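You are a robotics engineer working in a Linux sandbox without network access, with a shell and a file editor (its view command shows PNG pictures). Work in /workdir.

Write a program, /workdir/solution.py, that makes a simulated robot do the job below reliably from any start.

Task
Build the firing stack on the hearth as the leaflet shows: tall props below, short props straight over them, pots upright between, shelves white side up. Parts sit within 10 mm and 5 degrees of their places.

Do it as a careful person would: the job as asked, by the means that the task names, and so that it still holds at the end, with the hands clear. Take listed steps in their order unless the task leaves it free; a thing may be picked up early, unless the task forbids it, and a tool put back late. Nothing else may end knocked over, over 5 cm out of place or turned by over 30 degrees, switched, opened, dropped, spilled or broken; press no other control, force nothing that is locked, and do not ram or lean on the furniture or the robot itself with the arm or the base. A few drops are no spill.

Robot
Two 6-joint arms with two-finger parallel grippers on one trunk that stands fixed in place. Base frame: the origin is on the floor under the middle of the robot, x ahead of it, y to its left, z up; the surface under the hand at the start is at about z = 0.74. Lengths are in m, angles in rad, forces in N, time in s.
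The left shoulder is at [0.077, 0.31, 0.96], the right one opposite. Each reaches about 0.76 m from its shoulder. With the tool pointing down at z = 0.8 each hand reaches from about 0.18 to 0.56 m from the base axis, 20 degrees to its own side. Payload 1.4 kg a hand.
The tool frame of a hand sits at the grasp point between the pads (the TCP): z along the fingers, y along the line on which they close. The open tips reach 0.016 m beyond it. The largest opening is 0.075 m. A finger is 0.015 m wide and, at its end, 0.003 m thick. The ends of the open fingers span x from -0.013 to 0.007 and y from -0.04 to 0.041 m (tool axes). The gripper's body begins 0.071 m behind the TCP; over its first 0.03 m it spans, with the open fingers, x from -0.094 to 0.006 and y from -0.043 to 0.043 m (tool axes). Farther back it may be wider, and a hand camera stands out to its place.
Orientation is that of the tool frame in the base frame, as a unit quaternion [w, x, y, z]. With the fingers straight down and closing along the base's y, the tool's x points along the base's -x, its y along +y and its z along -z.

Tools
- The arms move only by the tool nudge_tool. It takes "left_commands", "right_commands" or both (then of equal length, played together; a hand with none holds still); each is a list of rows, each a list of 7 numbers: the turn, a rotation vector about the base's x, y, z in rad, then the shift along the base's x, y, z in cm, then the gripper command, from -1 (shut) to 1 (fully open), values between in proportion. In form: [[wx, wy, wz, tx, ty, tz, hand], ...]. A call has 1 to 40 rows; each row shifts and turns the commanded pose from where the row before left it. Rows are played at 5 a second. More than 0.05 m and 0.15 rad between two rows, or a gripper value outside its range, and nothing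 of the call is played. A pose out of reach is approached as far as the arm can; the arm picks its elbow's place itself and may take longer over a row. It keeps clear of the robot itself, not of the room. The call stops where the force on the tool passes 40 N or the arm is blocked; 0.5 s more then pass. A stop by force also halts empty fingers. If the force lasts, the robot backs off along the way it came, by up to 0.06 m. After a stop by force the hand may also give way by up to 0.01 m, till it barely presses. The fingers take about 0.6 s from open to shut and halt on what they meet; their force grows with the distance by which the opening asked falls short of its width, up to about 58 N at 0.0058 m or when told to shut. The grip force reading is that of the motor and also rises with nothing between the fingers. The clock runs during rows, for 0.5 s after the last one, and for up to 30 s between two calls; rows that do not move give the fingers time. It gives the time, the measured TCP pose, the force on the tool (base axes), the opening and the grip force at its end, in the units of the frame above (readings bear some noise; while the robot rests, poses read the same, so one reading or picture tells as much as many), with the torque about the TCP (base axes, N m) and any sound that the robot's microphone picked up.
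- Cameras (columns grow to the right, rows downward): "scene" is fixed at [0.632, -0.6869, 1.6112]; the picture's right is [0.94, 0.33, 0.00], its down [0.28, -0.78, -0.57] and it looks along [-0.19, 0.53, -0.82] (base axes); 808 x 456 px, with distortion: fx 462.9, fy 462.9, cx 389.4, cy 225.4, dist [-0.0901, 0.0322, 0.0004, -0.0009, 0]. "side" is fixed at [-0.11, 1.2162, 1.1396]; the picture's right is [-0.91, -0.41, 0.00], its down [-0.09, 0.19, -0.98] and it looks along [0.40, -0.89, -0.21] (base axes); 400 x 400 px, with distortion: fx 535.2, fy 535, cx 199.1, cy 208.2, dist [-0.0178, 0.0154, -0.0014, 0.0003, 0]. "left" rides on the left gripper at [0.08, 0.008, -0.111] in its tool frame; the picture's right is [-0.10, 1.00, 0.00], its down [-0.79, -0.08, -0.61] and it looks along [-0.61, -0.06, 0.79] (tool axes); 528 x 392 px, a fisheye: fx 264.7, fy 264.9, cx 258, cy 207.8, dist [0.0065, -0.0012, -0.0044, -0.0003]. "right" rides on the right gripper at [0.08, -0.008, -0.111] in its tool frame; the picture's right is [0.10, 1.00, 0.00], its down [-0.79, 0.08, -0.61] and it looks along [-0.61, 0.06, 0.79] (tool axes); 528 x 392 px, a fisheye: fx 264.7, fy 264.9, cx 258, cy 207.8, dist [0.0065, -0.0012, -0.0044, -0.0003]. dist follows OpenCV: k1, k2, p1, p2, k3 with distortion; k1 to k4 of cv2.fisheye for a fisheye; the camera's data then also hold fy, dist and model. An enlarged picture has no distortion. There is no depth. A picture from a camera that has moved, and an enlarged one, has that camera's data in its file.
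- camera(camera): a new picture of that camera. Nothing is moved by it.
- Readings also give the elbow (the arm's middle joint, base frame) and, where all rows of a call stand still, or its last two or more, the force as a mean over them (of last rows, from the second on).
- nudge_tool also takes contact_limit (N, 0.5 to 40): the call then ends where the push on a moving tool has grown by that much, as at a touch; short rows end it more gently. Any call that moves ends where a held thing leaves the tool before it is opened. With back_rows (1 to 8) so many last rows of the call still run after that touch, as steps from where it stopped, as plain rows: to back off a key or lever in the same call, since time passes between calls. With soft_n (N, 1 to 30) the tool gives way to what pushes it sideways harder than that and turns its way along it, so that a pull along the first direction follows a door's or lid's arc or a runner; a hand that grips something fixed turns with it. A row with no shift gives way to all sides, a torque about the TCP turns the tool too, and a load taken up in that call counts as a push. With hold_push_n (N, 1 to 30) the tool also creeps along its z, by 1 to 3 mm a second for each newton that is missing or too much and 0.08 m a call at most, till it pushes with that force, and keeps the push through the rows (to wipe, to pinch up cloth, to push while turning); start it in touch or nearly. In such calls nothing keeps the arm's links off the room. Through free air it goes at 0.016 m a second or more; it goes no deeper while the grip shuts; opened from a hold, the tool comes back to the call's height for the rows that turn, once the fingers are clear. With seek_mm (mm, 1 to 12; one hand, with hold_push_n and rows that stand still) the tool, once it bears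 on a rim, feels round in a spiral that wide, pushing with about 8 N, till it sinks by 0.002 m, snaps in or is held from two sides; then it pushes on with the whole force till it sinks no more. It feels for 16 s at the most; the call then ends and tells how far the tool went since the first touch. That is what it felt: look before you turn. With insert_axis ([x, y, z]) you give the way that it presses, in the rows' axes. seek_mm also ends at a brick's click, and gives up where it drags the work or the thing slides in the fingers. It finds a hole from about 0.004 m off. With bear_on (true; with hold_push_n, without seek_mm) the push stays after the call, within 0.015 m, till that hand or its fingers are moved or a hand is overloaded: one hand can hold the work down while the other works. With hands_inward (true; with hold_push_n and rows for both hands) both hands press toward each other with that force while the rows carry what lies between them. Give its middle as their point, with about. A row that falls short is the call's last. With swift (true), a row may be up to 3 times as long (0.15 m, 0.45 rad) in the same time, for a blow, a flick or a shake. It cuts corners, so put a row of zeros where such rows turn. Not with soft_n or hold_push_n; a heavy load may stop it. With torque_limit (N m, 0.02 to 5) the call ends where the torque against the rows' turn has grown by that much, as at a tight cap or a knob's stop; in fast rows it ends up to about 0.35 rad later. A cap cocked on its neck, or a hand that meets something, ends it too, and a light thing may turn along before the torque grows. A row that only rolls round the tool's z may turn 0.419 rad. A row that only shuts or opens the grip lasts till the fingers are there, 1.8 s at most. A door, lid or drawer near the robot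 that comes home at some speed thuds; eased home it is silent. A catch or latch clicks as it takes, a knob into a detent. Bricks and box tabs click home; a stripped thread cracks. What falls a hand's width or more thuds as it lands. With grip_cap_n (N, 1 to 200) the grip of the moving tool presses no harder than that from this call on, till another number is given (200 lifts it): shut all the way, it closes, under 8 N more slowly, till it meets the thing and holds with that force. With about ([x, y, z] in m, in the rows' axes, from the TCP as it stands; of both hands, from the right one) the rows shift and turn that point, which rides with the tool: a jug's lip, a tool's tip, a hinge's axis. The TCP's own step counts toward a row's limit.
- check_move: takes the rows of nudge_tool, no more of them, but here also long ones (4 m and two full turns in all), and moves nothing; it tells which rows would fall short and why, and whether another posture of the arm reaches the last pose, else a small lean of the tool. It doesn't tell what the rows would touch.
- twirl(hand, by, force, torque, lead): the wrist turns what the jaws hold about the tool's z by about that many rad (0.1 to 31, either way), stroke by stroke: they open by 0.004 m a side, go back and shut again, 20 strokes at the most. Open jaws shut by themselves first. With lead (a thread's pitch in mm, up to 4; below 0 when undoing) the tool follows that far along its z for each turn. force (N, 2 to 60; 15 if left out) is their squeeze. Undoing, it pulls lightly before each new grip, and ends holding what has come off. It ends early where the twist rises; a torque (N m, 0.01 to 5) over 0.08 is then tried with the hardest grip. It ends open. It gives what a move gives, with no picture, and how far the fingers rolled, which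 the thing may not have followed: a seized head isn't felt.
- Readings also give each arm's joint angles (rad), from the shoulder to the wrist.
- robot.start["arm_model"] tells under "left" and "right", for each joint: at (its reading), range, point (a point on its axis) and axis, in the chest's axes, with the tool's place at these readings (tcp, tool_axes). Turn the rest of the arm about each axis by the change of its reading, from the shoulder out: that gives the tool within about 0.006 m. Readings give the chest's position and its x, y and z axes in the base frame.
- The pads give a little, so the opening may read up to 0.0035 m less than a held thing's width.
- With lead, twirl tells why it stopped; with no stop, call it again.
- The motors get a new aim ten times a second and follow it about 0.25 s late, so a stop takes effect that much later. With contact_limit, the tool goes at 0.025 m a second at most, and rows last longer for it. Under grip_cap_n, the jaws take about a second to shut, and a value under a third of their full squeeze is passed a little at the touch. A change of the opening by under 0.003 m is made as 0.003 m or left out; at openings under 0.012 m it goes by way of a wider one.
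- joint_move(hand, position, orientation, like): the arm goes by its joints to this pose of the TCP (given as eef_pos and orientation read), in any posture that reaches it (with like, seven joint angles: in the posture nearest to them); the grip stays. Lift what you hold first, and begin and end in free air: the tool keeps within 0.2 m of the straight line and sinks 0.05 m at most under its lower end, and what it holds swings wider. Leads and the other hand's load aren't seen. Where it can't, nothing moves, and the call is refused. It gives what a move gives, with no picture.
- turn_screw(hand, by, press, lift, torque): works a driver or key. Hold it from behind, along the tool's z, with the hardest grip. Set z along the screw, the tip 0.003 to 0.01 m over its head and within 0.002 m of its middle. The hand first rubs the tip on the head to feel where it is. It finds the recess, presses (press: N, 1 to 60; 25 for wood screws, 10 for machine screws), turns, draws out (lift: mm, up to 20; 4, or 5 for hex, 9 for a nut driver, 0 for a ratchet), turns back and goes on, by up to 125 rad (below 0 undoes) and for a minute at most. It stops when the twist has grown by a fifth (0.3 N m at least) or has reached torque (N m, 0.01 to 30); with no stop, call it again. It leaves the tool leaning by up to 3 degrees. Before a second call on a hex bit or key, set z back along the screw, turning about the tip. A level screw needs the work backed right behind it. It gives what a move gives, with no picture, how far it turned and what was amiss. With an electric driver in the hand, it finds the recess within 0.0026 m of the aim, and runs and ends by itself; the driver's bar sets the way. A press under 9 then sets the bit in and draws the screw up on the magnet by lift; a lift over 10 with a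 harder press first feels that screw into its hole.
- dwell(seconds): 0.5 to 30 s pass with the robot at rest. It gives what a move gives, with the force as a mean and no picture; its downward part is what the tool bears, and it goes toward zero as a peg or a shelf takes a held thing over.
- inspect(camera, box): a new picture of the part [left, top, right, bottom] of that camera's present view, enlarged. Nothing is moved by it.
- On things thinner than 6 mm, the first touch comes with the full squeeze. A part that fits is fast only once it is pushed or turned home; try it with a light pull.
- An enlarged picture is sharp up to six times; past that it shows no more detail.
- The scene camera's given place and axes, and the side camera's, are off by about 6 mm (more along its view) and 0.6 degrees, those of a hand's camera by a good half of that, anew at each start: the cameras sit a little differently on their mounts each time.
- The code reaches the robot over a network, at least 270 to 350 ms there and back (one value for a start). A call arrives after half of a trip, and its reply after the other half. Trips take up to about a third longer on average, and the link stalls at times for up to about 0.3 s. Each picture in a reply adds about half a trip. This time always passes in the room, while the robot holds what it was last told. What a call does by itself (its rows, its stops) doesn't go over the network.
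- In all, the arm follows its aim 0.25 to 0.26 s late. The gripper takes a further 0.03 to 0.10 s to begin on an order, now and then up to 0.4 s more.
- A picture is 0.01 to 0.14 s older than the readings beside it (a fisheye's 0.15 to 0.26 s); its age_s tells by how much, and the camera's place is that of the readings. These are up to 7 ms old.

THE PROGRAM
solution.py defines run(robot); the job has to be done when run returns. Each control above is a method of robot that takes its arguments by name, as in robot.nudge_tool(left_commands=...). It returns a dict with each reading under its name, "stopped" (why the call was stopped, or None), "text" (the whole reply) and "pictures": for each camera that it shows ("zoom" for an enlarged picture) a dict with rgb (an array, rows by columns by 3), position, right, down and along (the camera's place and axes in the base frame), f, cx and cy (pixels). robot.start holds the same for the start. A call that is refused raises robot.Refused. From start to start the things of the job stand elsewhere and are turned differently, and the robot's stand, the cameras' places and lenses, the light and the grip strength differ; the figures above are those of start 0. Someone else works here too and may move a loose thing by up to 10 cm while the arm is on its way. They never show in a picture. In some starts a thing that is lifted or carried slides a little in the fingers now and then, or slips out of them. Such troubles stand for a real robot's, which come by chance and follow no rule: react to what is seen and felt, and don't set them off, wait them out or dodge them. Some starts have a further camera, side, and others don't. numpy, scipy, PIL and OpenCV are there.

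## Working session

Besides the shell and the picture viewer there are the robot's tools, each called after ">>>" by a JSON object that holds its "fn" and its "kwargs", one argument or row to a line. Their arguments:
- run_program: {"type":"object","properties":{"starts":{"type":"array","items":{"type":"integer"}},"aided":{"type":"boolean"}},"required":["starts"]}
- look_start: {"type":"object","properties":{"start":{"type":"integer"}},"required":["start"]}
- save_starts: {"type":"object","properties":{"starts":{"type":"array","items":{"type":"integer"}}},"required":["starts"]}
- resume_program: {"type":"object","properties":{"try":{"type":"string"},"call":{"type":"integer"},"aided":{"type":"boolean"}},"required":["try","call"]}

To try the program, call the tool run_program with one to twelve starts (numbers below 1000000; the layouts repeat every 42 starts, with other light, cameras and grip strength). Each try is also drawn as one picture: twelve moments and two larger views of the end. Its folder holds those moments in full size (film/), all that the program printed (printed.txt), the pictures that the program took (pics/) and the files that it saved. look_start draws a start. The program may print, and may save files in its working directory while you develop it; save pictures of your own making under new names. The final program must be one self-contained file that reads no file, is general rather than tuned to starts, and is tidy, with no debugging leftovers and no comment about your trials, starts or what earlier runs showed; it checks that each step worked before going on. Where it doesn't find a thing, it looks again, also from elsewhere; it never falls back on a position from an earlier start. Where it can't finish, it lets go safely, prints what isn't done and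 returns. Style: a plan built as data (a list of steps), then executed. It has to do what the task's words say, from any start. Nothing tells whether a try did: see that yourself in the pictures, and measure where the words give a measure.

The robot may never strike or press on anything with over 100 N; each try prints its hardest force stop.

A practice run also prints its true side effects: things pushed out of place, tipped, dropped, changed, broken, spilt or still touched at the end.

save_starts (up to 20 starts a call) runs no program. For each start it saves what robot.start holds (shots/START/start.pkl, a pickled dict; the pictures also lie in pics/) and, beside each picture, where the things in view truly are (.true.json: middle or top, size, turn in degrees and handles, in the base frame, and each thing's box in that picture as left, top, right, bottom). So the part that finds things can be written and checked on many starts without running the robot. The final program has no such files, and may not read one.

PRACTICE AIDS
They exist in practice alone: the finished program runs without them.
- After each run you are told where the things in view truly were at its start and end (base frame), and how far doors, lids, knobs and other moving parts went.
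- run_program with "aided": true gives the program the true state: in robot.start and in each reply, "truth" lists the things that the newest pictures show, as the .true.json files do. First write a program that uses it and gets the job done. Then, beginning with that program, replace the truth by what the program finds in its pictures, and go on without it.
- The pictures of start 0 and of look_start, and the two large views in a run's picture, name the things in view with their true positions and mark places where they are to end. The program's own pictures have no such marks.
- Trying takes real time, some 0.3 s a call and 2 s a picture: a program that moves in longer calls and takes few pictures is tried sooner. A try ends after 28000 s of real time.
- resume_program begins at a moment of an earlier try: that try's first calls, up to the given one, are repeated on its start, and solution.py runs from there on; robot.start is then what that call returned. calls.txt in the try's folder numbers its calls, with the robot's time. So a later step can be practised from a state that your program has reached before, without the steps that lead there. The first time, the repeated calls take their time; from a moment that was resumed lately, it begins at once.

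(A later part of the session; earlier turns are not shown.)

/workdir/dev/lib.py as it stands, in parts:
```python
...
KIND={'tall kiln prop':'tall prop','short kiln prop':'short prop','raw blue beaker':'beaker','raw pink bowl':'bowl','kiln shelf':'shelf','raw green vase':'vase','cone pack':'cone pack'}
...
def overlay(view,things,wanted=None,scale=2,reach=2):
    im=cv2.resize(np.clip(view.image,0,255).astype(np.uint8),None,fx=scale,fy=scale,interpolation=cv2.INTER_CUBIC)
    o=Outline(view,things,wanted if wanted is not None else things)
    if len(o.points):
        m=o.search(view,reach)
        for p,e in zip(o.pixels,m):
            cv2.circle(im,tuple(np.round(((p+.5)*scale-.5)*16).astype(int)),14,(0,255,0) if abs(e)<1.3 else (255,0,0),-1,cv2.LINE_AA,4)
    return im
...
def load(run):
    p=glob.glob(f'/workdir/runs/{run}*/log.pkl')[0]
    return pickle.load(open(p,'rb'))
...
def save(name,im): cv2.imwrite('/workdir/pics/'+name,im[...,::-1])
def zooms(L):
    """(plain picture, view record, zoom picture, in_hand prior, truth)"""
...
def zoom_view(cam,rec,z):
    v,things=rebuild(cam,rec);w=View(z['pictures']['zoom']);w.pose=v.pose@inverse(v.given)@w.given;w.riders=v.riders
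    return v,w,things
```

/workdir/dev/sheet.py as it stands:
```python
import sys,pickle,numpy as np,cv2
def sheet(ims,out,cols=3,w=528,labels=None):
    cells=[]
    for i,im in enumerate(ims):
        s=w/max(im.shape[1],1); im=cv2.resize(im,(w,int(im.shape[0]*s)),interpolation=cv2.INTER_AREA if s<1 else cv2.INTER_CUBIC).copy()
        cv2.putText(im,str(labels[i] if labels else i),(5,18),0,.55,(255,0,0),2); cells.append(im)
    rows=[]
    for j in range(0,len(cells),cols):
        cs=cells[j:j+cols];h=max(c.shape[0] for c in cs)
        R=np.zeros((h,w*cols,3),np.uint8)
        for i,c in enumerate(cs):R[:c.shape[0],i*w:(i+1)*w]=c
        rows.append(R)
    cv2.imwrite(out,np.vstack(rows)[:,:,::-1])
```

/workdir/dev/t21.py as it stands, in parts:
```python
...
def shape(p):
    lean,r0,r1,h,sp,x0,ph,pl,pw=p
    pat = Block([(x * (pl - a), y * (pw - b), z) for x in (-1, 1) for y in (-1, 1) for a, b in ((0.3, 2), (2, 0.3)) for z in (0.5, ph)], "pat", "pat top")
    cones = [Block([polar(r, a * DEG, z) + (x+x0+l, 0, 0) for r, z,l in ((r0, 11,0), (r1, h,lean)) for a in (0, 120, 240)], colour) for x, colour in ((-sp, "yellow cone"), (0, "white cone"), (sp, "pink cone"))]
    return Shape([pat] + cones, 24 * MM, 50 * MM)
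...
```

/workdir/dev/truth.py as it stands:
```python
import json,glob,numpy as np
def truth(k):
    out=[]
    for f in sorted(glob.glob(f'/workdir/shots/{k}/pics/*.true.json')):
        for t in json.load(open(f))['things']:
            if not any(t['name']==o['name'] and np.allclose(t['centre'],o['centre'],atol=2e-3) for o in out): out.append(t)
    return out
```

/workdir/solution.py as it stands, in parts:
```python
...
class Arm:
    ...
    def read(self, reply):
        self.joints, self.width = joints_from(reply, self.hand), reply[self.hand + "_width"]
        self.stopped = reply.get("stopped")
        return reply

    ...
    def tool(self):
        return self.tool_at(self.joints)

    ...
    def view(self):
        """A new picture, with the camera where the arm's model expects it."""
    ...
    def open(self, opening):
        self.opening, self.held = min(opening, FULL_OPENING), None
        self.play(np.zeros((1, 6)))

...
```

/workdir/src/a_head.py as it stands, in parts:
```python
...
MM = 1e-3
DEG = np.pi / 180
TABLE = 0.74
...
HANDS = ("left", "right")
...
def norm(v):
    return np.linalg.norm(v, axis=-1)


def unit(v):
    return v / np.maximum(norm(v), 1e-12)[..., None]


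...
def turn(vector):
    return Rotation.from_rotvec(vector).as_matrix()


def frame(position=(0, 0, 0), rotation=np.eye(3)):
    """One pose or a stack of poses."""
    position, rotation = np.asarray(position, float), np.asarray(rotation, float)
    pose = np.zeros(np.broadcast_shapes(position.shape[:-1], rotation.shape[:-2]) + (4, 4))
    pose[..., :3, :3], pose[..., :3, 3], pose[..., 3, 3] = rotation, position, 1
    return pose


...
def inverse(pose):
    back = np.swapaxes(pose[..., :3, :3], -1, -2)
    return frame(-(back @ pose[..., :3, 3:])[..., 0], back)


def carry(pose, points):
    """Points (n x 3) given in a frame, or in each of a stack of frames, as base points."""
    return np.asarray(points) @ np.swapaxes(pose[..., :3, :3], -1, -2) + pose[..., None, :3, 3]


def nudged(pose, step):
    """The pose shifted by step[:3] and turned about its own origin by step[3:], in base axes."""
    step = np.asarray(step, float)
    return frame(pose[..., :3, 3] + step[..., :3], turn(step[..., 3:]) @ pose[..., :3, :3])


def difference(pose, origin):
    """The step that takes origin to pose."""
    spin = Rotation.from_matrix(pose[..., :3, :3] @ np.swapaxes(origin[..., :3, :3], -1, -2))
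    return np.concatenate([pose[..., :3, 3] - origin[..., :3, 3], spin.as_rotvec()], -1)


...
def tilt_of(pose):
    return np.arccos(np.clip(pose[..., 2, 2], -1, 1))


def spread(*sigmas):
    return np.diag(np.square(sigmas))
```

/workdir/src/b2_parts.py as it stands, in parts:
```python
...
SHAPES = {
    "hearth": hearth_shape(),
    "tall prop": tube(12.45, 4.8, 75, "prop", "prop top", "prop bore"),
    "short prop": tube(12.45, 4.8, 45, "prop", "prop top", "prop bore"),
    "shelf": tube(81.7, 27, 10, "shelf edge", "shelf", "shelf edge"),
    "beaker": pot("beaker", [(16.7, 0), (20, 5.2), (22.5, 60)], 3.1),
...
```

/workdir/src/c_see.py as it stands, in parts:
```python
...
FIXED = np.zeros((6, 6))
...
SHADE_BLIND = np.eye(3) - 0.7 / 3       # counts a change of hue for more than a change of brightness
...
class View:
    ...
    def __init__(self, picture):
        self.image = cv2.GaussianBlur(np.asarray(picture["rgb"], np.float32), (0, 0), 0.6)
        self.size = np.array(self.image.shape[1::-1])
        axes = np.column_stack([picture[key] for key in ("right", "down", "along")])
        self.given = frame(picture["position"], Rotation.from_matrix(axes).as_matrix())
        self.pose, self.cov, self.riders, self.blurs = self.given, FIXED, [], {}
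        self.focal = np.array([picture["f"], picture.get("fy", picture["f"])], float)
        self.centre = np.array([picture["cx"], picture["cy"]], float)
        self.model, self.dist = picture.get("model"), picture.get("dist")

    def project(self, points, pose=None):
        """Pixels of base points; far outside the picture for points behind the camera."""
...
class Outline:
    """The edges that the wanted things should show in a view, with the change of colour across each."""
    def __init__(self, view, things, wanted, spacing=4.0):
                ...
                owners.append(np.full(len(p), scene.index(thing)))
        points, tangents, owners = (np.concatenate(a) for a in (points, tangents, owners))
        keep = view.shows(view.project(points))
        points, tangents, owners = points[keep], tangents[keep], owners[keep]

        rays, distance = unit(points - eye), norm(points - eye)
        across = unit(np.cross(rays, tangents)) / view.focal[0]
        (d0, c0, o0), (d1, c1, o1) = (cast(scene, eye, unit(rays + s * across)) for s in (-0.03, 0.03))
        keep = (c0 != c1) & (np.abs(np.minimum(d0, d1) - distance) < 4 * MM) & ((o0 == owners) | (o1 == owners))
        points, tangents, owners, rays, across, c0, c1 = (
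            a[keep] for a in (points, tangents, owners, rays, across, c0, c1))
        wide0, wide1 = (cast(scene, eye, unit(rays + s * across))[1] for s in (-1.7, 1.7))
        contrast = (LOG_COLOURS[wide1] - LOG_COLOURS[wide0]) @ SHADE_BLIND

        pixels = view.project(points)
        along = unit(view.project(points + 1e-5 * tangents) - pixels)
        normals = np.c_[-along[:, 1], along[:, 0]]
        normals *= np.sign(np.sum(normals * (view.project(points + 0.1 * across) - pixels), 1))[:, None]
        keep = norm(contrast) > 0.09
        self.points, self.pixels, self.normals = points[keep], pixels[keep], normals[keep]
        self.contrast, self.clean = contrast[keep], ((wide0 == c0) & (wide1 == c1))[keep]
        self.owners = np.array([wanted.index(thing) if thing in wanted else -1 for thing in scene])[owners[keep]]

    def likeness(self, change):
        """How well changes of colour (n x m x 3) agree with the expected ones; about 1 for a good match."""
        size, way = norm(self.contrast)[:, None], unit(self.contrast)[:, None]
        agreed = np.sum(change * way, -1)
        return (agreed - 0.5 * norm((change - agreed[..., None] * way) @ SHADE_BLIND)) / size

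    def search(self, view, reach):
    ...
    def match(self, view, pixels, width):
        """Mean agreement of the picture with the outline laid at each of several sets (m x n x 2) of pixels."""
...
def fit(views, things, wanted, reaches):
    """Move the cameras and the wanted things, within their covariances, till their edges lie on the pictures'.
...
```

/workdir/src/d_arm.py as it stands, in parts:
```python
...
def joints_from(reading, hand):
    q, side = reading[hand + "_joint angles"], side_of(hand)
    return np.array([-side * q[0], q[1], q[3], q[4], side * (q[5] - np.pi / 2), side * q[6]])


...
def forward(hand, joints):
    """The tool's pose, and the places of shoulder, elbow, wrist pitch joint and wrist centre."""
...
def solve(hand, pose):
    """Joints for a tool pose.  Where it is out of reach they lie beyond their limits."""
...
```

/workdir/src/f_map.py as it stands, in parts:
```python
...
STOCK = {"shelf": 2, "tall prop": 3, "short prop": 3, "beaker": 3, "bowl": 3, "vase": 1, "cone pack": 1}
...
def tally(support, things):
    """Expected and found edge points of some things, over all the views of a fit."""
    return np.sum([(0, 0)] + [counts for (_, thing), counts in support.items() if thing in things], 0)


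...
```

```bash
cd /workdir/dev; cat > t22.py <<'E'
from lib import *
def rp(r,h):
    w,x,y,z=r[h+'_orientation'];return frame(r[h+'_eef_pos'],Rotation.from_quat([x,y,z,w]).as_matrix())
D=[]
for p in sorted(glob.glob('../runs/01[23]_*/log.pkl')):
    s,L=pickle.load(open(p,'rb'));cmd={h:rp(s,h) for h in HANDS};prev={h:joints_from(s,h) for h in HANDS};held={h:None for h in HANDS};off={}
    for h in HANDS: off[h]=forward(h,prev[h])[0]@inverse(cmd[h])
    for n,k,r in L:
        if n=='view': held[k['hand']]=k['held'] and (k['held'][0],inverse(k['pose']@inverse(k['mount']))@k['held'][1],k['held'][1][2,3])
        if n!='nudge_tool': continue
        h='left' if 'left_commands' in k else 'right'
        for row in k[h+'_commands']: cmd[h]=nudged(cmd[h],np.r_[np.array(row[3:6])/100,row[:3]])
        m=rp(r,h);q=joints_from(r,h)
        if r['stopped']: cmd[h]=m
        if k[h+'_commands'][0][6]>-1: held[h]=None
        f=forward(h,q)[0];d=difference(cmd[h],m);lag=solve(h,nudged(f,d))-q
        D.append(dict(run=p[8:-8],h=h,q=q,lag=lag,d=d,dq=q-prev[h],held=held[h],stopped=r['stopped'],f=f,F=r[h+'_contact_force'],n=len(k[h+'_commands']),mv=norm(np.array(k[h+'_commands'])[:,3:6].sum(0)),lastrows=np.array(k[h+'_commands'])));prev[h]=q
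    del s,L
pickle.dump(D,open('lags.pkl','wb'))
np.set_printoptions(precision=1)
for run in sorted(set(d['run'] for d in D)):
  for h in HANDS:
    E=[d for d in D if d['run']==run and d['h']==h and not d['held'] and d['mv']>5 and not d['stopped']]
    print(run,h,len(E),np.mean([d['d'] for d in E],0)*[1e3,1e3,1e3,57,57,57],np.std([d['d'] for d in E],0)*[1e3,1e3,1e3,57,57,57],np.mean([d['lag'] for d in E],0)*1e3,np.std([d['lag'] for d in E],0)*1e3)
E
python3 t22.py
```

```text
012_start1 left 40 [-0.2 -0.  -0.5 -0.1  0.   0. ] [1.1 1.3 3.3 0.2 0.3 0.2] [ 1.2  0.7  0.5 -0.9 -1.4 -0.5] [2.8 6.6 7.4 6.2 2.9 3.9]
012_start1 right 28 [-0.   0.  -0.7 -0.  -0.  -0.1] [1.5 1.  2.6 0.2 0.2 0.2] [-0.1  2.2 -0.2 -3.2 -2.3 -0.8] [ 3.2  8.  10.1  7.3  4.3  3.5]
012_start2 left 39 [-0.2  0.1  0.5 -0.1 -0.1  0. ] [0.9 0.8 3.2 0.3 0.3 0.2] [ 1.1 -1.3  0.1 -1.  -0.7 -0.4] [3.1 7.6 6.4 5.9 4.6 3.6]
012_start2 right 25 [-0.6 -0.   0.6 -0.  -0.1  0.1] [1.1 0.9 3.  0.3 0.3 0.3] [-0.6 -1.7  0.   0.3 -0.7  2.7] [3.4 6.5 4.4 5.7 4.3 4.5]
012_start5 left 38 [-0.5 -0.4 -0.  -0.1 -0.  -0. ] [1.4 1.3 3.  0.2 0.3 0.3] [ 0.9 -0.3 -0.2 -0.2 -1.8 -1.2] [3.9 7.7 8.3 6.8 3.2 3.9]
012_start5 right 31 [-0.5  0.7 -0.5  0.1 -0.  -0. ] [1.  1.1 2.8 0.2 0.3 0.2] [-0.   0.6  1.2 -2.4  1.  -1. ] [3.6 6.8 6.5 6.1 3.4 3.3]
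013_start0 left 32 [ 0.5 -0.9  0.4 -0.1 -0.   0.1] [1.4 1.3 2.9 0.2 0.3 0.3] [-0.9  2.3 -5.9  3.5  0.1  2.6] [ 3.4  6.5 10.4  5.4  3.5  4.1]
013_start0 right 35 [ 0.1  0.   0.2 -0.1 -0.  -0.1] [1.3 1.2 2.5 0.2 0.3 0.3] [ 0.5  1.  -2.6  1.  -2.7 -0.7] [3.6 6.5 7.8 6.2 3.9 4.7]
013_start3 left 32 [-0.2  0.2 -1.   0.  -0.  -0. ] [1.3 0.9 2.5 0.2 0.2 0.3] [ 0.9  2.6  0.2 -2.5  0.1 -1.1] [2.1 7.1 8.5 7.8 3.7 4. ]
013_start3 right 41 [-0.1  0.1 -0.2  0.  -0.1  0. ] [1.2 1.2 2.9 0.3 0.3 0.3] [-1.   0.3 -0.5 -0.8  0.8  1.3] [3.2 7.5 7.7 6.  4.  4.1]
013_start4 left 33 [-0.1 -0.3 -0.2 -0.2 -0.  -0. ] [1.3 1.1 2.8 0.2 0.3 0.2] [ 1.9  0.5 -0.6  0.2 -3.2 -0.9] [2.8 6.3 7.6 7.5 3.9 3.3]
013_start4 right 37 [ 0.2 -0.3  0.1 -0.  -0.  -0.1] [1.  1.  3.1 0.2 0.3 0.3] [-0.7  2.1 -4.1  1.6 -0.7 -0.4] [2.  7.3 6.1 5.8 3.2 4. ]
013_start6 left 44 [-0.3  0.4 -0.8  0.  -0.   0.1] [1.4 1.  3.5 0.2 0.3 0.2] [ 1.   2.  -0.1 -1.4  0.4 -0.4] [2.6 6.7 7.8 7.4 3.  3. ]
013_start6 right 21 [-0.3 -0.4 -0.1  0.1 -0.1  0. ] [1.  1.3 3.1 0.2 0.3 0.3] [-2.8 -0.9  2.9 -3.   3.   2.6] [4.  6.5 8.7 7.6 3.4 3.6]
013_start7 left 14 [-0.2 -0.3 -0.1 -0.1  0.   0. ] [1.4 1.2 2.1 0.2 0.3 0.3] [ 0.5  1.3 -1.5  0.9 -0.1 -0.4] [2.9 5.4 6.2 7.1 3.7 4.5]
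013_start7 right 26 [-0.3 -0.7  0.2  0.1 -0.1 -0.1] [1.3 1.5 3.8 0.3 0.3 0.3] [-2.   0.6 -2.7  1.9  0.6  0.7] [3.3 7.9 7.1 6.4 4.7 3.4]
013_start8 left 15 [-0.6 -0.1 -0.2 -0.1 -0.  -0.1] [1.1 1.  2.3 0.3 0.2 0.3] [-0.1 -0.5  1.2 -0.8 -0.6 -1.7] [2.9 5.7 5.9 6.6 3.6 3.1]
013_start8 right 19 [-0.7 -0.1 -0.2 -0.1 -0.  -0.2] [1.2 0.8 2.8 0.2 0.3 0.3] [-0.1 -1.3  1.7 -1.2 -1.4 -2.6] [3.3 6.9 6.9 7.  3.8 3.8]
```

```bash
cd /workdir/dev; cat > t23.py <<'E'
from lib import *
D=pickle.load(open('lags.pkl','rb'));np.set_printoptions(precision=1)
def arms(d):
    h,q=d['h'],d['q'];kind,ih,_=d['held']
    P=(forward(h,q+1e-6*np.eye(7,6,-1))[0]@ih@frame([0,0,SHAPES[kind].height/2]))[:,:3,3]
    return (P[1:,2]-P[0,2])/1e-6
for kind in STOCK:
    E=[d for d in D if d['held'] and d['held'][0]==kind and d['mv']>8 and d['n']>12 and not d['stopped']]
    A=np.array([arms(d) for d in E]);Lg=np.array([d['lag'] for d in E])
    c=(A*Lg).sum(0)/np.maximum((A*A).sum(0),1e-9)
    print(kind,len(E),'d',np.mean([d['d'] for d in E],0)*[1e3,1e3,1e3,57,57,57],'c',c*1e3,'res',(Lg-A*c).std(0)*1e3,'Fz',np.mean([d['F'][2] for d in E]))
    if kind=='shelf':
        for d,a in zip(E,A): print('  ',d['run'],d['h'],d['d']*[1e3,1e3,1e3,57,57,57],a*1e3,d['lag']*1e3,d['F'])
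E
python3 t23.py; cd ..; for f in runs/012_start1 runs/013_start0 runs/013_start4; do awk '/TAKE/{p=0} /TAKE shelf/{p=1} p' $f/printed.txt | grep -B2 -A1 'w65\.[0-9] g0' | grep -v look| cut -c1-130; done
```

```text
shelf 16 d [ 7.8 -0.9 14.9 -0.2 -2.6 -0.1] c [ -0.3  31.7  60.8 293.  268.6 374.9] res [ 2.7  8.1 10.6  7.7  2.9  3.2] Fz -3.3812499999999996
   012_start1 left [11.  -7.1 16.6 -1.6 -3.2 -0.5] [   0.  -534.8 -343.2  -91.8   28.   -24.3] [ -1.1 -10.2 -30.8 -19.5   5.1 -12.4] [-0.4, 0.6, -3.7]
   012_start1 right [11.2  6.4 18.3  2.4 -3.4 -0.3] [   0.  -533.3 -350.3  -98.4   26.9  -25.3] [ -1.7 -13.4 -24.8 -33.    4.9  -8. ] [-1.6, -0.8, -5.0]
   012_start2 left [ 6.4 -7.  11.1 -1.9 -2.   0. ] [   0.  -424.2 -277.7  -29.9  -43.8   12.9] [ -2.  -16.3 -13.9 -15.6 -13.2   6.6] [-0.1, 0.7, -3.1]
   012_start2 right [ 6.   8.  18.3  2.9 -2.9 -0.1] [   0.  -480.1 -311.   -58.9   47.5  -20.7] [  2.4 -31.9  -3.1 -35.1   8.4  -8.1] [1.4, 0.7, -1.9]
   012_start5 left [ 6.2 -7.2 12.5 -1.7 -2.  -0.2] [   0.  -469.5 -300.3  -50.   -38.7   15.6] [ -3.8 -14.3 -19.8  -9.9 -10.8   4.3] [-2.5, 2.2, -4.5]
   012_start5 right [ 7.7  8.2 14.1  2.4 -2.4 -0.4] [   0.  -523.6 -334.6  -84.1   21.4  -21.7] [  1.4  -7.3 -29.6 -20.4   4.8 -11.3] [1.6, 0.5, -3.3]
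   013_start0 right [ 6.4  6.3 11.   1.9 -1.5  0. ] [  -0.  -460.8 -303.8  -53.9   44.7  -18.5] [ -0.8  -8.4 -22.2  -9.7  11.8  -3.8] [-2.7, -3.3, -4.8]
   013_start0 left [ 5.  -9.1 16.1 -2.3 -2.   0.2] [   0.  -450.5 -280.1  -28.5  -45.4   12.2] [ -5.  -10.  -42.8   2.1 -13.2  12.4] [1.4, -1.6, -3.0]
   013_start3 right [ 5.9  7.8  9.7  1.6 -1.8  0.1] [   0.  -424.2 -284.   -37.    47.   -15.1] [  5.4 -10.  -18.4 -11.4   9.4  -6.5] [-0.3, -0.2, -3.6]
   013_start3 left [ 6.7 -8.6 13.3 -2.6 -2.2  0. ] [   0.  -490.1 -335.   -82.7  -39.    23.7] [ -1.  -13.1 -15.2 -29.5 -11.2   7.8] [-2.0, 1.4, -3.8]
   013_start4 right [ 7.1  6.5 10.3  2.1 -2.1  0. ] [   0.  -502.4 -318.   -66.    40.4  -19.2] [ -0.2 -15.   -6.3 -28.4  11.5  -4. ] [0.1, 0.9, -2.3]
   013_start4 left [ 7.9 -8.7 15.9 -2.5 -2.6 -0.2] [   0.  -497.1 -341.1  -88.8  -40.8   25.4] [ -2.1 -11.9 -25.4 -22.9 -13.8   6.5] [-0.2, -0.1, -2.5]
   013_start6 left [ 8.5 -5.1 13.2 -1.4 -2.4  0. ] [   0.  -491.3 -309.6  -58.3  -34.5   16.4] [ -0.8 -12.3 -24.9  -9.7  -8.8   4.6] [-4.6, 2.0, -4.6]
   013_start6 left [ 9.9  0.6 20.8 -0.8 -3.8  0.5] [   0.  -495.2 -356.7 -105.5   41.7  -29.4] [  3.6 -30.6  -8.4 -26.7  19.5  -6.8] [1.3, -1.0, -2.9]
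   013_start7 right [ 8.2  5.1 16.7  1.6 -3.2 -0.2] [   0.  -489.1 -299.5  -47.8   37.8  -14. ] [  1.9 -32.3  -3.2 -25.    6.5  -8.3] [1.4, -0.1, -3.4]
   013_start7 left [10.8 -9.8 21.1 -2.4 -3.9 -0.6] [   0.  -590.5 -380.2 -128.8   13.8  -30.1] [ -3.  -14.2 -24.6 -36.3   6.1 -14.7] [2.4, -2.2, -1.7]
tall prop 25 d [ 1.5 -1.5  1.6  0.  -0.3 -0.2] c [  0.7  -4.5  27.1   4.3  -8.5 504.3] res [ 1.9  9.  10.9  6.6  4.1  3.9] Fz -0.556
short prop 21 d [ 0.7  0.6 -0.3 -0.1 -0.3  0.2] c [  -0.8    3.4  -17.   114.6 -147.4 -948.4] res [ 2.2  7.5 10.6  8.7  4.9  3.5] Fz 0.10952380952380954
beaker 26 d [ 0.7  1.4  2.7  0.1 -0.5  0.2] c [ -1.    7.9   2.9  79.1 143.3 160.2] res [2.3 8.5 9.8 7.  3.7 3.5] Fz -0.5423076923076923
bowl 21 d [ 0.1 -0.4  2.1 -0.2 -0.4 -0.1] c [ -0.7   7.9  -2.   62.   68.1 942.7] res [2.6 7.6 9.8 6.5 3.6 3.7] Fz -0.6285714285714284
vase 5 d [ 0.3  1.3  4.1  0.4 -0.8  0.1] c [    0.4    21.4   -20.1    96.5  -266.1 -2572.9] res [1.5 3.9 2.3 4.5 5.5 5.7] Fz -0.26
cone pack 8 d [ 0.7 -1.4  2.9 -0.3 -0.5 -0.1] c [ -0.1   6.9  17.   50.6   1.3 531.3] res [ 2.   9.9 14.9  9.8  3.2  3.4] Fz -5.551115123125783e-17
   #199 t366 l n2 cmd [ 0.  -0.  -2.5] did [ 0.6  0.1 -0.1] at [476.4 -31.4 876. ] F [ 0.2 -1.5 -1. ] w54.6 g37.3 
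   #200 t368 l n2 cmd [ 0.  -0.  -2.5] did [ 0.6 -0.   0.1] at [477.  -31.4 876.2] F [ 1.9 -1.5  0.1] w54.6 g37.3 
   #201 t369 l n2 cmd [0. 0. 0.] did [ 8.1 -5.1  6.7] at [485.1 -36.5 882.9] F [ 1.6 -0.5 -0.9] w65.8 g0.0 
   #202 t371 l n6 cmd [-0.2  1.  60. ] did [ 1.9 -2.2 66.2] at [487.  -38.7 949.1] F [-0.5  1.1 -0.2] w65.5 g0.1 
--
   #368 t664 r n2 cmd [ 1.2  0.1 -0. ] did [1.2 0.  1.2] at [528.7 -61.5 937.7] F [ 1.5  1.4 -3. ] w55.4 g38.9 
   #369 t665 r n4 cmd [ 0.4  0.1 -9.2] did [ -0.9  -0.2 -10.4] at [527.8 -61.7 927.3] F [ 0.8  0.  -3.2] w55.4 g39.5 
   #370 t667 r n2 cmd [0. 0. 0.] did [8.8 5.4 8.2] at [536.6 -56.3 935.5] F [ 0.2  1.3 -1.5] w65.5 g0.1 
   #371 t669 r n5 cmd [-0.1 -0.4 40. ] did [ 3.9  2.2 57.7] at [540.5 -54.  993.2] F [-0.3 -0.1 -0.5] w65.5 g0.0 
   #190 t351 r n2 cmd [-0.6 -0.4 -2.2] did [-0.2 -0.1 -1.2] at [471.5 -38.1 882.3] F [ 0.9  0.8 -3.5] w54.8 g39.9 
   #191 t353 r n5 cmd [-0.6 -0.2 -9.6] did [-0.5 -0.4 -8.6] at [471.  -38.5 873.7] F [-0.2  0.  -3.4] w54.8 g39.5 
   #192 t354 r n2 cmd [0. 0. 0.] did [4.1 4.3 4.8] at [475.1 -34.2 878.5] F [1.8 0.1 0.1] w65.6 g0.1 
   #193 t356 r n6 cmd [-0.2 -1.5 60. ] did [ 2.   2.9 61.2] at [477.1 -31.3 939.6] F [ 0.7 -1.3 -1. ] w65.6 g0.1 
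--
   #363 t648 l n2 cmd [-0.5  0.7 -1. ] did [-0.6  0.4  0.1] at [462.5  60.3 937.9] F [-0.9  0.3 -3.8] w54.8 g39.4 
   #364 t650 l n5 cmd [ 0.   0.4 -9.4] did [-0.9 -0.5 -8.5] at [461.6  59.8 929.4] F [-2.7  1.7 -4.3] w54.8 g39.2 
   #365 t651 l n2 cmd [0. 0. 0.] did [ 4.8 -3.7  6.1] at [466.4  56.2 935.5] F [ 0.4 -0.7 -0.2] w65.6 g0.1 
   #366 t653 l n5 cmd [ 0.1  0.3 40. ] did [ 1.9 -2.4 50.6] at [468.2  53.8 986.2] F [-1.9  1.2 -1.3] w65.6 g0.1 
   #194 t353 r n2 cmd [ 0.   0.  -2.5] did [ 0.  -0.  -1.7] at [496.3 -59.9 876.2] F [ 0.4  0.7 -3.4] w55.4 g39.6 
   #195 t354 r n2 cmd [ 0.   0.  -2.5] did [-0.7 -0.4 -2.3] at [495.6 -60.3 873.9] F [ 0.4  0.6 -2.4] w55.4 g39.4 
   #196 t355 r n2 cmd [0. 0. 0.] did [3.3 2.7 0.6] at [498.9 -57.6 874.6] F [ 0.9  0.  -0.5] w65.3 g0.1 
   #197 t357 r n6 cmd [-0.3 -0.8 60. ] did [ 5.2  4.4 71.6] at [504.2 -53.3 946.2] F [-0.5 -0.3  1.2] w65.3 g0.0 
```

```bash
cd /workdir; cp -r src src_v1; python3 - <<'E'
p='/workdir/src/c_see.py';s=open(p).read()
s=s.replace('''        self.model, self.dist = picture.get("model"), picture.get("dist")
''','''        self.model, self.dist = picture.get("model"), picture.get("dist")
        self.enlarged = self.dist is None
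''')
s=s.replace('''        keep = (c0 != c1) & (np.abs(np.minimum(d0, d1) - distance) < 4 * MM) & ((o0 == owners) | (o1 == owners))
''','''        keep = ((c0 != c1) | (o0 != o1)) & ((o0 == owners) | (o1 == owners))
        keep &= np.abs(np.minimum(d0, d1) - distance) < 4 * MM
''')
s=s.replace('''        keep = norm(contrast) > 0.09
''','''        self.any_colour = view.enlarged
        keep = (norm(contrast) > 0.09) | self.any_colour & (wide0 != wide1)
''')
s=s.replace('''        size, way = norm(self.contrast)[:, None], unit(self.contrast)[:, None]
        agreed = np.sum(change * way, -1)
        return (agreed - 0.5 * norm((change - agreed[..., None] * way) @ SHADE_BLIND)) / size
''','''        if self.any_colour:
            return norm(change) / 0.2
        size, way = norm(self.contrast)[:, None], unit(self.contrast)[:, None]
        agreed = np.sum(change * way, -1)
        return (agreed - 0.5 * norm((change - agreed[..., None] * way) @ SHADE_BLIND)) / size
''')
s=s.rstrip('\n')+'''


def track_load(view, things, part, tool):
    """Fit the held part to an enlarged view, allowing for a slide or swing between the pads.  True if it is seen."""
    def in_base(steps):
        return tool @ frame(steps[..., :3], turn(steps[..., 3:])) @ inverse(tool)

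    believed = part.pose
    outline = Outline(view, things, [part], spacing=9.0)
    slides = np.array([(x * MM, 0, z * MM, 0, swing * DEG, 0) for x in range(-16, 17, 2)
                       for z in range(-8, 25, 2) for swing in range(-24, 25, 4)])
    guesses = [believed]
    if len(outline.points):
        scores = outline.match(view, view.project(carry(in_base(slides), outline.points)), 3.5)
        for _ in range(4):
            best = slides[scores.argmax()]
            guesses.append(in_base(best) @ believed)
            scores[norm((slides - best) * (1, 1, 1, 0, 0.03, 0)) < 6 * MM] = -1
    lever = np.cross(tool[:3, :3].T, believed[:3, 3] - tool[:3, 3]).T
    slack = np.block([[tool[:3, :3], lever], [np.zeros((3, 3)), tool[:3, :3]]])
    part.cov = slack @ spread(2 * MM, 0.5 * MM, 2 * MM, 1 * DEG, 2.5 * DEG, 1 * DEG) @ slack.T
    cov, view.cov, results = view.cov, FIXED, []
    for part.pose in guesses:
        expected, found = tally(fit([view], things, [part], [8, 5, 3, 2])[0], [part])
        results.append((found / (expected + 10) + 0.04 * (not results), part.pose))
    share, pose = max(results, key=lambda result: result[0])
    view.cov, part.cov, part.pose = cov, FIXED, pose if share > 0.45 else believed
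    track_load.results = results
    return share > 0.45
'''
open(p,'w').write(s)
E
cd dev; cat > t24.py <<'E'
from lib import *
np.set_printoptions(precision=1)
U=np.r_[[1e3]*3,[1/DEG]*3]
rng=np.random.default_rng(0)
def shrink(pic,f=450):
    k=min(1,f/pic['f']);p=dict(pic);p['rgb']=cv2.resize(np.asarray(pic['rgb']),None,fx=k,fy=k,interpolation=cv2.INTER_AREA);k=p['rgb'].shape[0]/pic['rgb'].shape[0]
    p['f']=pic['f']*k;p['fy']=p['f'];p['cx']=(pic['cx']+.5)*k-.5;p['cy']=(pic['cy']+.5)*k-.5;return p
R=[]
for run in sys.argv[1:]:
    s,L=load(run);Z=zooms(L);T0=truth(int(run.split('start')[1]))
    H=np.load('hearths.npy')[int(run.split('start')[1])]
    for i,(cam,rec,z,ih) in enumerate(Z):
        z={'pictures':{'zoom':shrink(z['pictures']['zoom'])}}
        v,w,things=zoom_view(cam,rec,z);tool=w.riders[0].pose;part=w.riders[1];part.pose=p0=tool@ih
        G=np.array([H[1],H[2],TABLE])-things[0].position
        c=[o for o in cam['truth'] if KIND.get(o['name'])==part.kind];o=min(c,key=lambda o:norm(o['centre']-part.middle-G))
        e0=(part.middle+G-o['centre'])*1e3;t=time.time()
        ok=track_load(w,things,part,tool);p1=part.pose;e1=(part.middle+G-o['centre'])*1e3;sh=[round(r[0],2) for r in track_load.results];t=time.time()-t
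        sl=np.r_[rng.uniform(-8,8)*MM,0,rng.uniform(-15,0)*MM,0,rng.uniform(-12,12)*DEG,0];part.pose=tool@frame(sl[:3],turn(sl[3:]))@inverse(tool)@p0
        ok2=track_load(w,things,part,tool);d2=difference(inverse(tool)@part.pose,inverse(tool)@p1)*U
        tl=tilt_of(p1)/DEG-o['tilt']
        R.append((part.kind,e0,e1,tl,d2,max(sh)))
        if not ok or not ok2 or norm(e1[:2])>2.5 or abs(e1[2])>3 or abs(tl)>2.5 or norm(d2[:3])>3: print(run,i,part.kind,ok,'prior',e0,'fit',e1,'tilt %.1f/%d'%(tilt_of(p1)/DEG,o['tilt']),sh,ok2,d2,'%.1fs'%t)
    del s,L,Z
for k in STOCK:
    r=[x for x in R if x[0]==k]
    if r: print(k,len(r),'prior',np.mean([x[1] for x in r],0),np.std([x[1] for x in r],0),'fit',np.mean([x[2] for x in r],0),np.std([x[2] for x in r],0),'tilt %.1f'%np.sqrt(np.mean([x[3]**2 for x in r])),'share %.2f %.2f'%(np.mean([x[5] for x in r]),np.min([x[5] for x in r])))
E
python3 t24.py 013_start0 013_start4 013_start7
```

```text
013_start0 3 tall prop True prior [-0.3 -0.6 -0. ] fit [ 2.1 -1.8 -1.8] tilt 1.8/1 [np.float64(0.85), np.float64(0.78), np.float64(0.76), np.float64(0.76), np.float64(0.53)] True [-0.1 -0.   0.1 -0.  -0.   0.1] 0.2s
013_start0 4 tall prop True prior [ 0.  -0.3  0.3] fit [ 3.2 -1.8 -2. ] tilt 2.1/1 [np.float64(0.84), np.float64(0.77), np.float64(0.72), np.float64(0.74), np.float64(0.8)] True [ 0.1  0.1 -1.6  0.  -2.6  0.1] 0.2s
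013_start0 5 tall prop True prior [-0.6 -0.2 -0.1] fit [ 2.3 -1.5 -2. ] tilt 1.8/1 [np.float64(0.85), np.float64(0.5), np.float64(0.57), np.float64(0.72), np.float64(0.81)] True [ 1.8  0.1 -4.7  0.1  3.6 -0.4] 0.2s
013_start0 22 short prop True prior [ 1.7  1.1 -0.1] fit [ 2.   2.  -0.5] tilt 1.6/1 [np.float64(0.92), np.float64(0.54), np.float64(0.89), np.float64(0.49), np.float64(0.78)] True [-0.   0.1  0.1 -0.2  0.1 -0. ] 0.2s
013_start0 23 short prop True prior [ 1.9  1.6 -0.6] fit [ 2.3  2.5 -1. ] tilt 1.9/1 [np.float64(0.89), np.float64(0.49), np.float64(0.72), np.float64(0.86), np.float64(0.69)] True [-0.  -0.   0.1  0.   0.2 -0. ] 0.2s
013_start0 25 short prop True prior [-0.2  1.   0.5] fit [ 3.1 -1.1 -1.5] tilt 1.9/0 [np.float64(0.81), np.float64(0.75), np.float64(0.44), np.float64(0.77), np.float64(0.76)] True [-0.1  0.   0.1 -0.1  0.1 -0.1] 0.2s
013_start0 26 short prop True prior [-0.2  0.9 -0.1] fit [ 2.9 -0.9 -1.9] tilt 1.8/0 [np.float64(0.81), np.float64(0.79), np.float64(0.77), np.float64(0.47), np.float64(0.74)] True [-0.3 -0.1  0.6  1.   0.4 -0.3] 0.3s
013_start0 45 vase True prior [ 0.4 -0.2  0. ] fit [ 2.7 -0.9 -0.1] tilt 0.5/0 [np.float64(0.72), np.float64(0.68), np.float64(0.5), np.float64(0.51), np.float64(0.66)] True [ 1.8 -0.2 -0.5  0.4  7.6 -0.2] 0.3s
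013_start4 1 tall prop True prior [ 0.8 -0.7  1.2] fit [ 3.  -2.1 -0.1] tilt 6.4/1 [np.float64(0.64), np.float64(0.71), np.float64(0.68), np.float64(0.81), np.float64(0.75)] True [-2.  -0.1  2.1  0.2 -8.2 -0.3] 0.2s
013_start4 3 tall prop True prior [-0.8  0.2 -0.8] fit [ 0.6 -0.2 -1.4] tilt 1.1/0 [np.float64(0.88), np.float64(0.55), np.float64(0.46), np.float64(0.49), np.float64(0.53)] True [ 2.   0.2 -3.5 -0.4  4.6  0.1] 0.2s
013_start4 4 tall prop True prior [-0.5  0.3 -0.2] fit [ 2.7 -1.3 -1.1] tilt 1.5/0 [np.float64(0.87), np.float64(0.51), np.float64(0.51), np.float64(0.82), np.float64(0.62)] True [ 0.1  0.1 -2.8 -0.7 -7.8  0.1] 0.2s
013_start4 9 beaker True prior [-1.6  2.2  0. ] fit [-0.5  2.9  0.3] tilt 1.5/1 [np.float64(0.88), np.float64(0.77), np.float64(0.79), np.float64(0.86), np.float64(0.59)] True [-0.   0.  -0.1  0.1 -0.3  0. ] 0.2s
013_start4 11 beaker True prior [-2.9 -0.5 -0. ] fit [-0.6  0.   0.4] tilt 2.9/2 [np.float64(0.91), np.float64(0.84), np.float64(0.85), np.float64(0.71), np.float64(0.79)] True [ 5.2 -0.3  2.9  0.4  2.7 -0.1] 0.3s
013_start4 24 short prop True prior [ 0.2  0.5 -0.7] fit [ 2.8 -1.  -1.9] tilt 1.8/0 [np.float64(0.81), np.float64(0.57), np.float64(0.6), np.float64(0.44), np.float64(0.78)] True [-0.1  0.   0.1  0.2  0.   0. ] 0.2s
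013_start4 25 short prop True prior [-0.2  0.6 -0.4] fit [ 3.  -1.1 -2.2] tilt 2.1/0 [np.float64(0.82), np.float64(0.5), np.float64(0.41), np.float64(0.63), np.float64(0.79)] True [-0.1 -0.   0.1 -0.   0.2  0. ] 0.2s
013_start4 26 short prop True prior [-0.2  0.6  0.3] fit [ 2.8 -1.1 -1.1] tilt 2.0/0 [np.float64(0.81), np.float64(0.56), np.float64(0.55), np.float64(0.49), np.float64(0.6)] True [ 3.7  0.4  4.3 -0.7 27.8  0.4] 0.2s
013_start4 27 short prop True prior [ 0.8 -0.7 -0.6] fit [ 2.5  0.4 -1.4] tilt 1.9/0 [np.float64(0.88), np.float64(0.83), np.float64(0.78), np.float64(0.58), np.float64(0.4)] True [-0.1 -0.   0.   0.  -0.1 -0. ] 0.1s
013_start4 32 bowl True prior [-1.3  0.7 -0.3] fit [ 1.7 -0.5  0.2] tilt 1.3/0 [np.float64(0.66), np.float64(0.58), np.float64(0.61), np.float64(0.6), np.float64(0.54)] True [ 3.1  0.2 -4.8  0.1  9.8 -0.3] 0.3s
013_start4 34 bowl True prior [0.8 0.4 0.3] fit [-1.2 -0.1  1.4] tilt 2.3/1 [np.float64(0.66), np.float64(0.66), np.float64(0.62), np.float64(0.63), np.float64(0.48)] True [-1.5 -0.4  2.6  1.3 -1.4 -1.1] 0.2s
013_start4 45 cone pack True prior [ 0.6 -0.4 -0.3] fit [ 0.9 -1.4 -1.8] tilt 14.7/0 [np.float64(0.75), np.float64(0.75), np.float64(0.88), np.float64(0.76), np.float64(0.88)] True [-0.4 -0.   0.6  0.  -0.2 -0. ] 0.3s
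013_start4 46 cone pack True prior [1.2 0.6 2.3] fit [ 4.   0.1 -3.4] tilt 12.5/4 [np.float64(0.77), np.float64(0.69), np.float64(0.81), np.float64(0.75), np.float64(0.73)] True [ 1.7  0.1 -2.2  0.   0.7 -0.1] 0.3s
013_start4 47 cone pack True prior [1.1 0.7 1.5] fit [0.9 0.7 0.3] tilt 0.6/4 [np.float64(0.76), np.float64(0.68), np.float64(0.74), np.float64(0.7), np.float64(0.75)] True [ 7.3  0.  -1.2  0.2 14.6  1.3] 0.3s
013_start7 0 tall prop True prior [ 0.   0.4 -0.2] fit [0.1 0.9 0.5] tilt 5.4/0 [np.float64(0.76), np.float64(0.67), np.float64(0.78), np.float64(0.77), np.float64(0.71)] True [ 0.3 -0.  -0.3  0.3  1.   0.2] 0.2s
013_start7 5 tall prop True prior [-0.5  0.4  0.3] fit [ 0.3 -0.2  0.3] tilt 2.1/0 [np.float64(0.86), np.float64(0.7), np.float64(0.63), np.float64(0.66), np.float64(0.82)] True [ 2.3  0.1 -2.8  0.2 10.1 -0.1] 0.2s
013_start7 7 tall prop True prior [0.6 0.8 0.8] fit [ 2.5  2.1 -0.6] tilt 1.9/0 [np.float64(0.87), np.float64(0.83), np.float64(0.51), np.float64(0.83), np.float64(0.55)] True [-0.   0.   0.2 -0.   0.2 -0.1] 0.2s
013_start7 8 tall prop True prior [ 0.6  0.8 -0.1] fit [ 2.2  1.7 -1.5] tilt 1.6/0 [np.float64(0.87), np.float64(0.55), np.float64(0.71), np.float64(0.78), np.float64(0.51)] True [-0.1 -0.  -0.5 -0.  -2.4 -0.1] 0.2s
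013_start7 9 beaker True prior [ 1.8  2.5 -0. ] fit [2.5 2.4 0.4] tilt 0.4/0 [np.float64(0.77), np.float64(0.67), np.float64(0.67), np.float64(0.69), np.float64(0.53)] True [ 1.2 -0.2 -2.3  0.2 13.  -0.7] 0.2s
013_start7 11 beaker True prior [-0.9  0.4 -0.8] fit [-2.8  0.3  1. ] tilt 1.2/1 [np.float64(0.69), np.float64(0.71), np.float64(0.72), np.float64(0.67), np.float64(0.6)] True [ 1.1  0.3  0.   0.6 13.8 -1.2] 0.3s
013_start7 14 beaker True prior [-1.9 -0.8  9.4] fit [-7.  -1.7  3.6] tilt 0.7/2 [np.float64(0.46), np.float64(0.66), np.float64(0.73), np.float64(0.52), np.float64(0.54)] True [-5.  -0.9  5.7  0.7 -1.3  0.1] 0.3s
shelf 18 prior [-0.5 -0.1 -0.4] [0.8 0.7 0.3] fit [ 0.3 -0.2 -0.3] [0.4 0.5 0.4] tilt 0.3 share 0.93 0.86
tall prop 27 prior [0.2 0.3 0. ] [0.9 0.6 0.6] fit [ 1.2  0.1 -0.8] [1.1 1.3 0.8] tilt 2.0 share 0.84 0.78
short prop 18 prior [ 0.5  0.3 -0.3] [0.7 0.7 0.6] fit [ 1.9  0.5 -1.1] [0.8 1.2 0.7] tilt 1.6 share 0.85 0.80
beaker 27 prior [-0.5  0.   0.6] [1.  0.8 2.5] fit [-0.4  0.3  0.5] [1.6 0.9 0.7] tilt 0.6 share 0.90 0.71
bowl 18 prior [-0.4  0.5  0.4] [0.9 1.  0.5] fit [ 0.4 -0.1  0.2] [0.8 0.8 0.9] tilt 0.9 share 0.73 0.65
vase 6 prior [-0.2 -0.8 -0.2] [0.5 0.7 0.3] fit [ 1.1  0.  -0.3] [0.8 1.2 0.3] tilt 0.4 share 0.76 0.72
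cone pack 9 prior [0.3 0.5 1.4] [0.6 0.9 1.3] fit [ 0.9  0.3 -0.1] [1.2 0.7 1.4] tilt 5.9 share 0.87 0.76
```

```bash
cd /workdir/dev; python3 - <<'E'
from lib import *
s,L=load('013_start0');Z=zooms(L)
ims=[]
for i in (4,25,10,31):
    cam,rec,z,ih=Z[i];v,w,things=zoom_view(cam,rec,z);w.riders[1].pose=w.riders[0].pose@ih
    w.image=255*(w.image/255)**.7
    ims.append(overlay(w,things,w.riders[1:],scale=1.5,reach=4)[60:760,130:660])
save('ov.png',np.hstack(ims))
E
```

```text
(no output)
```

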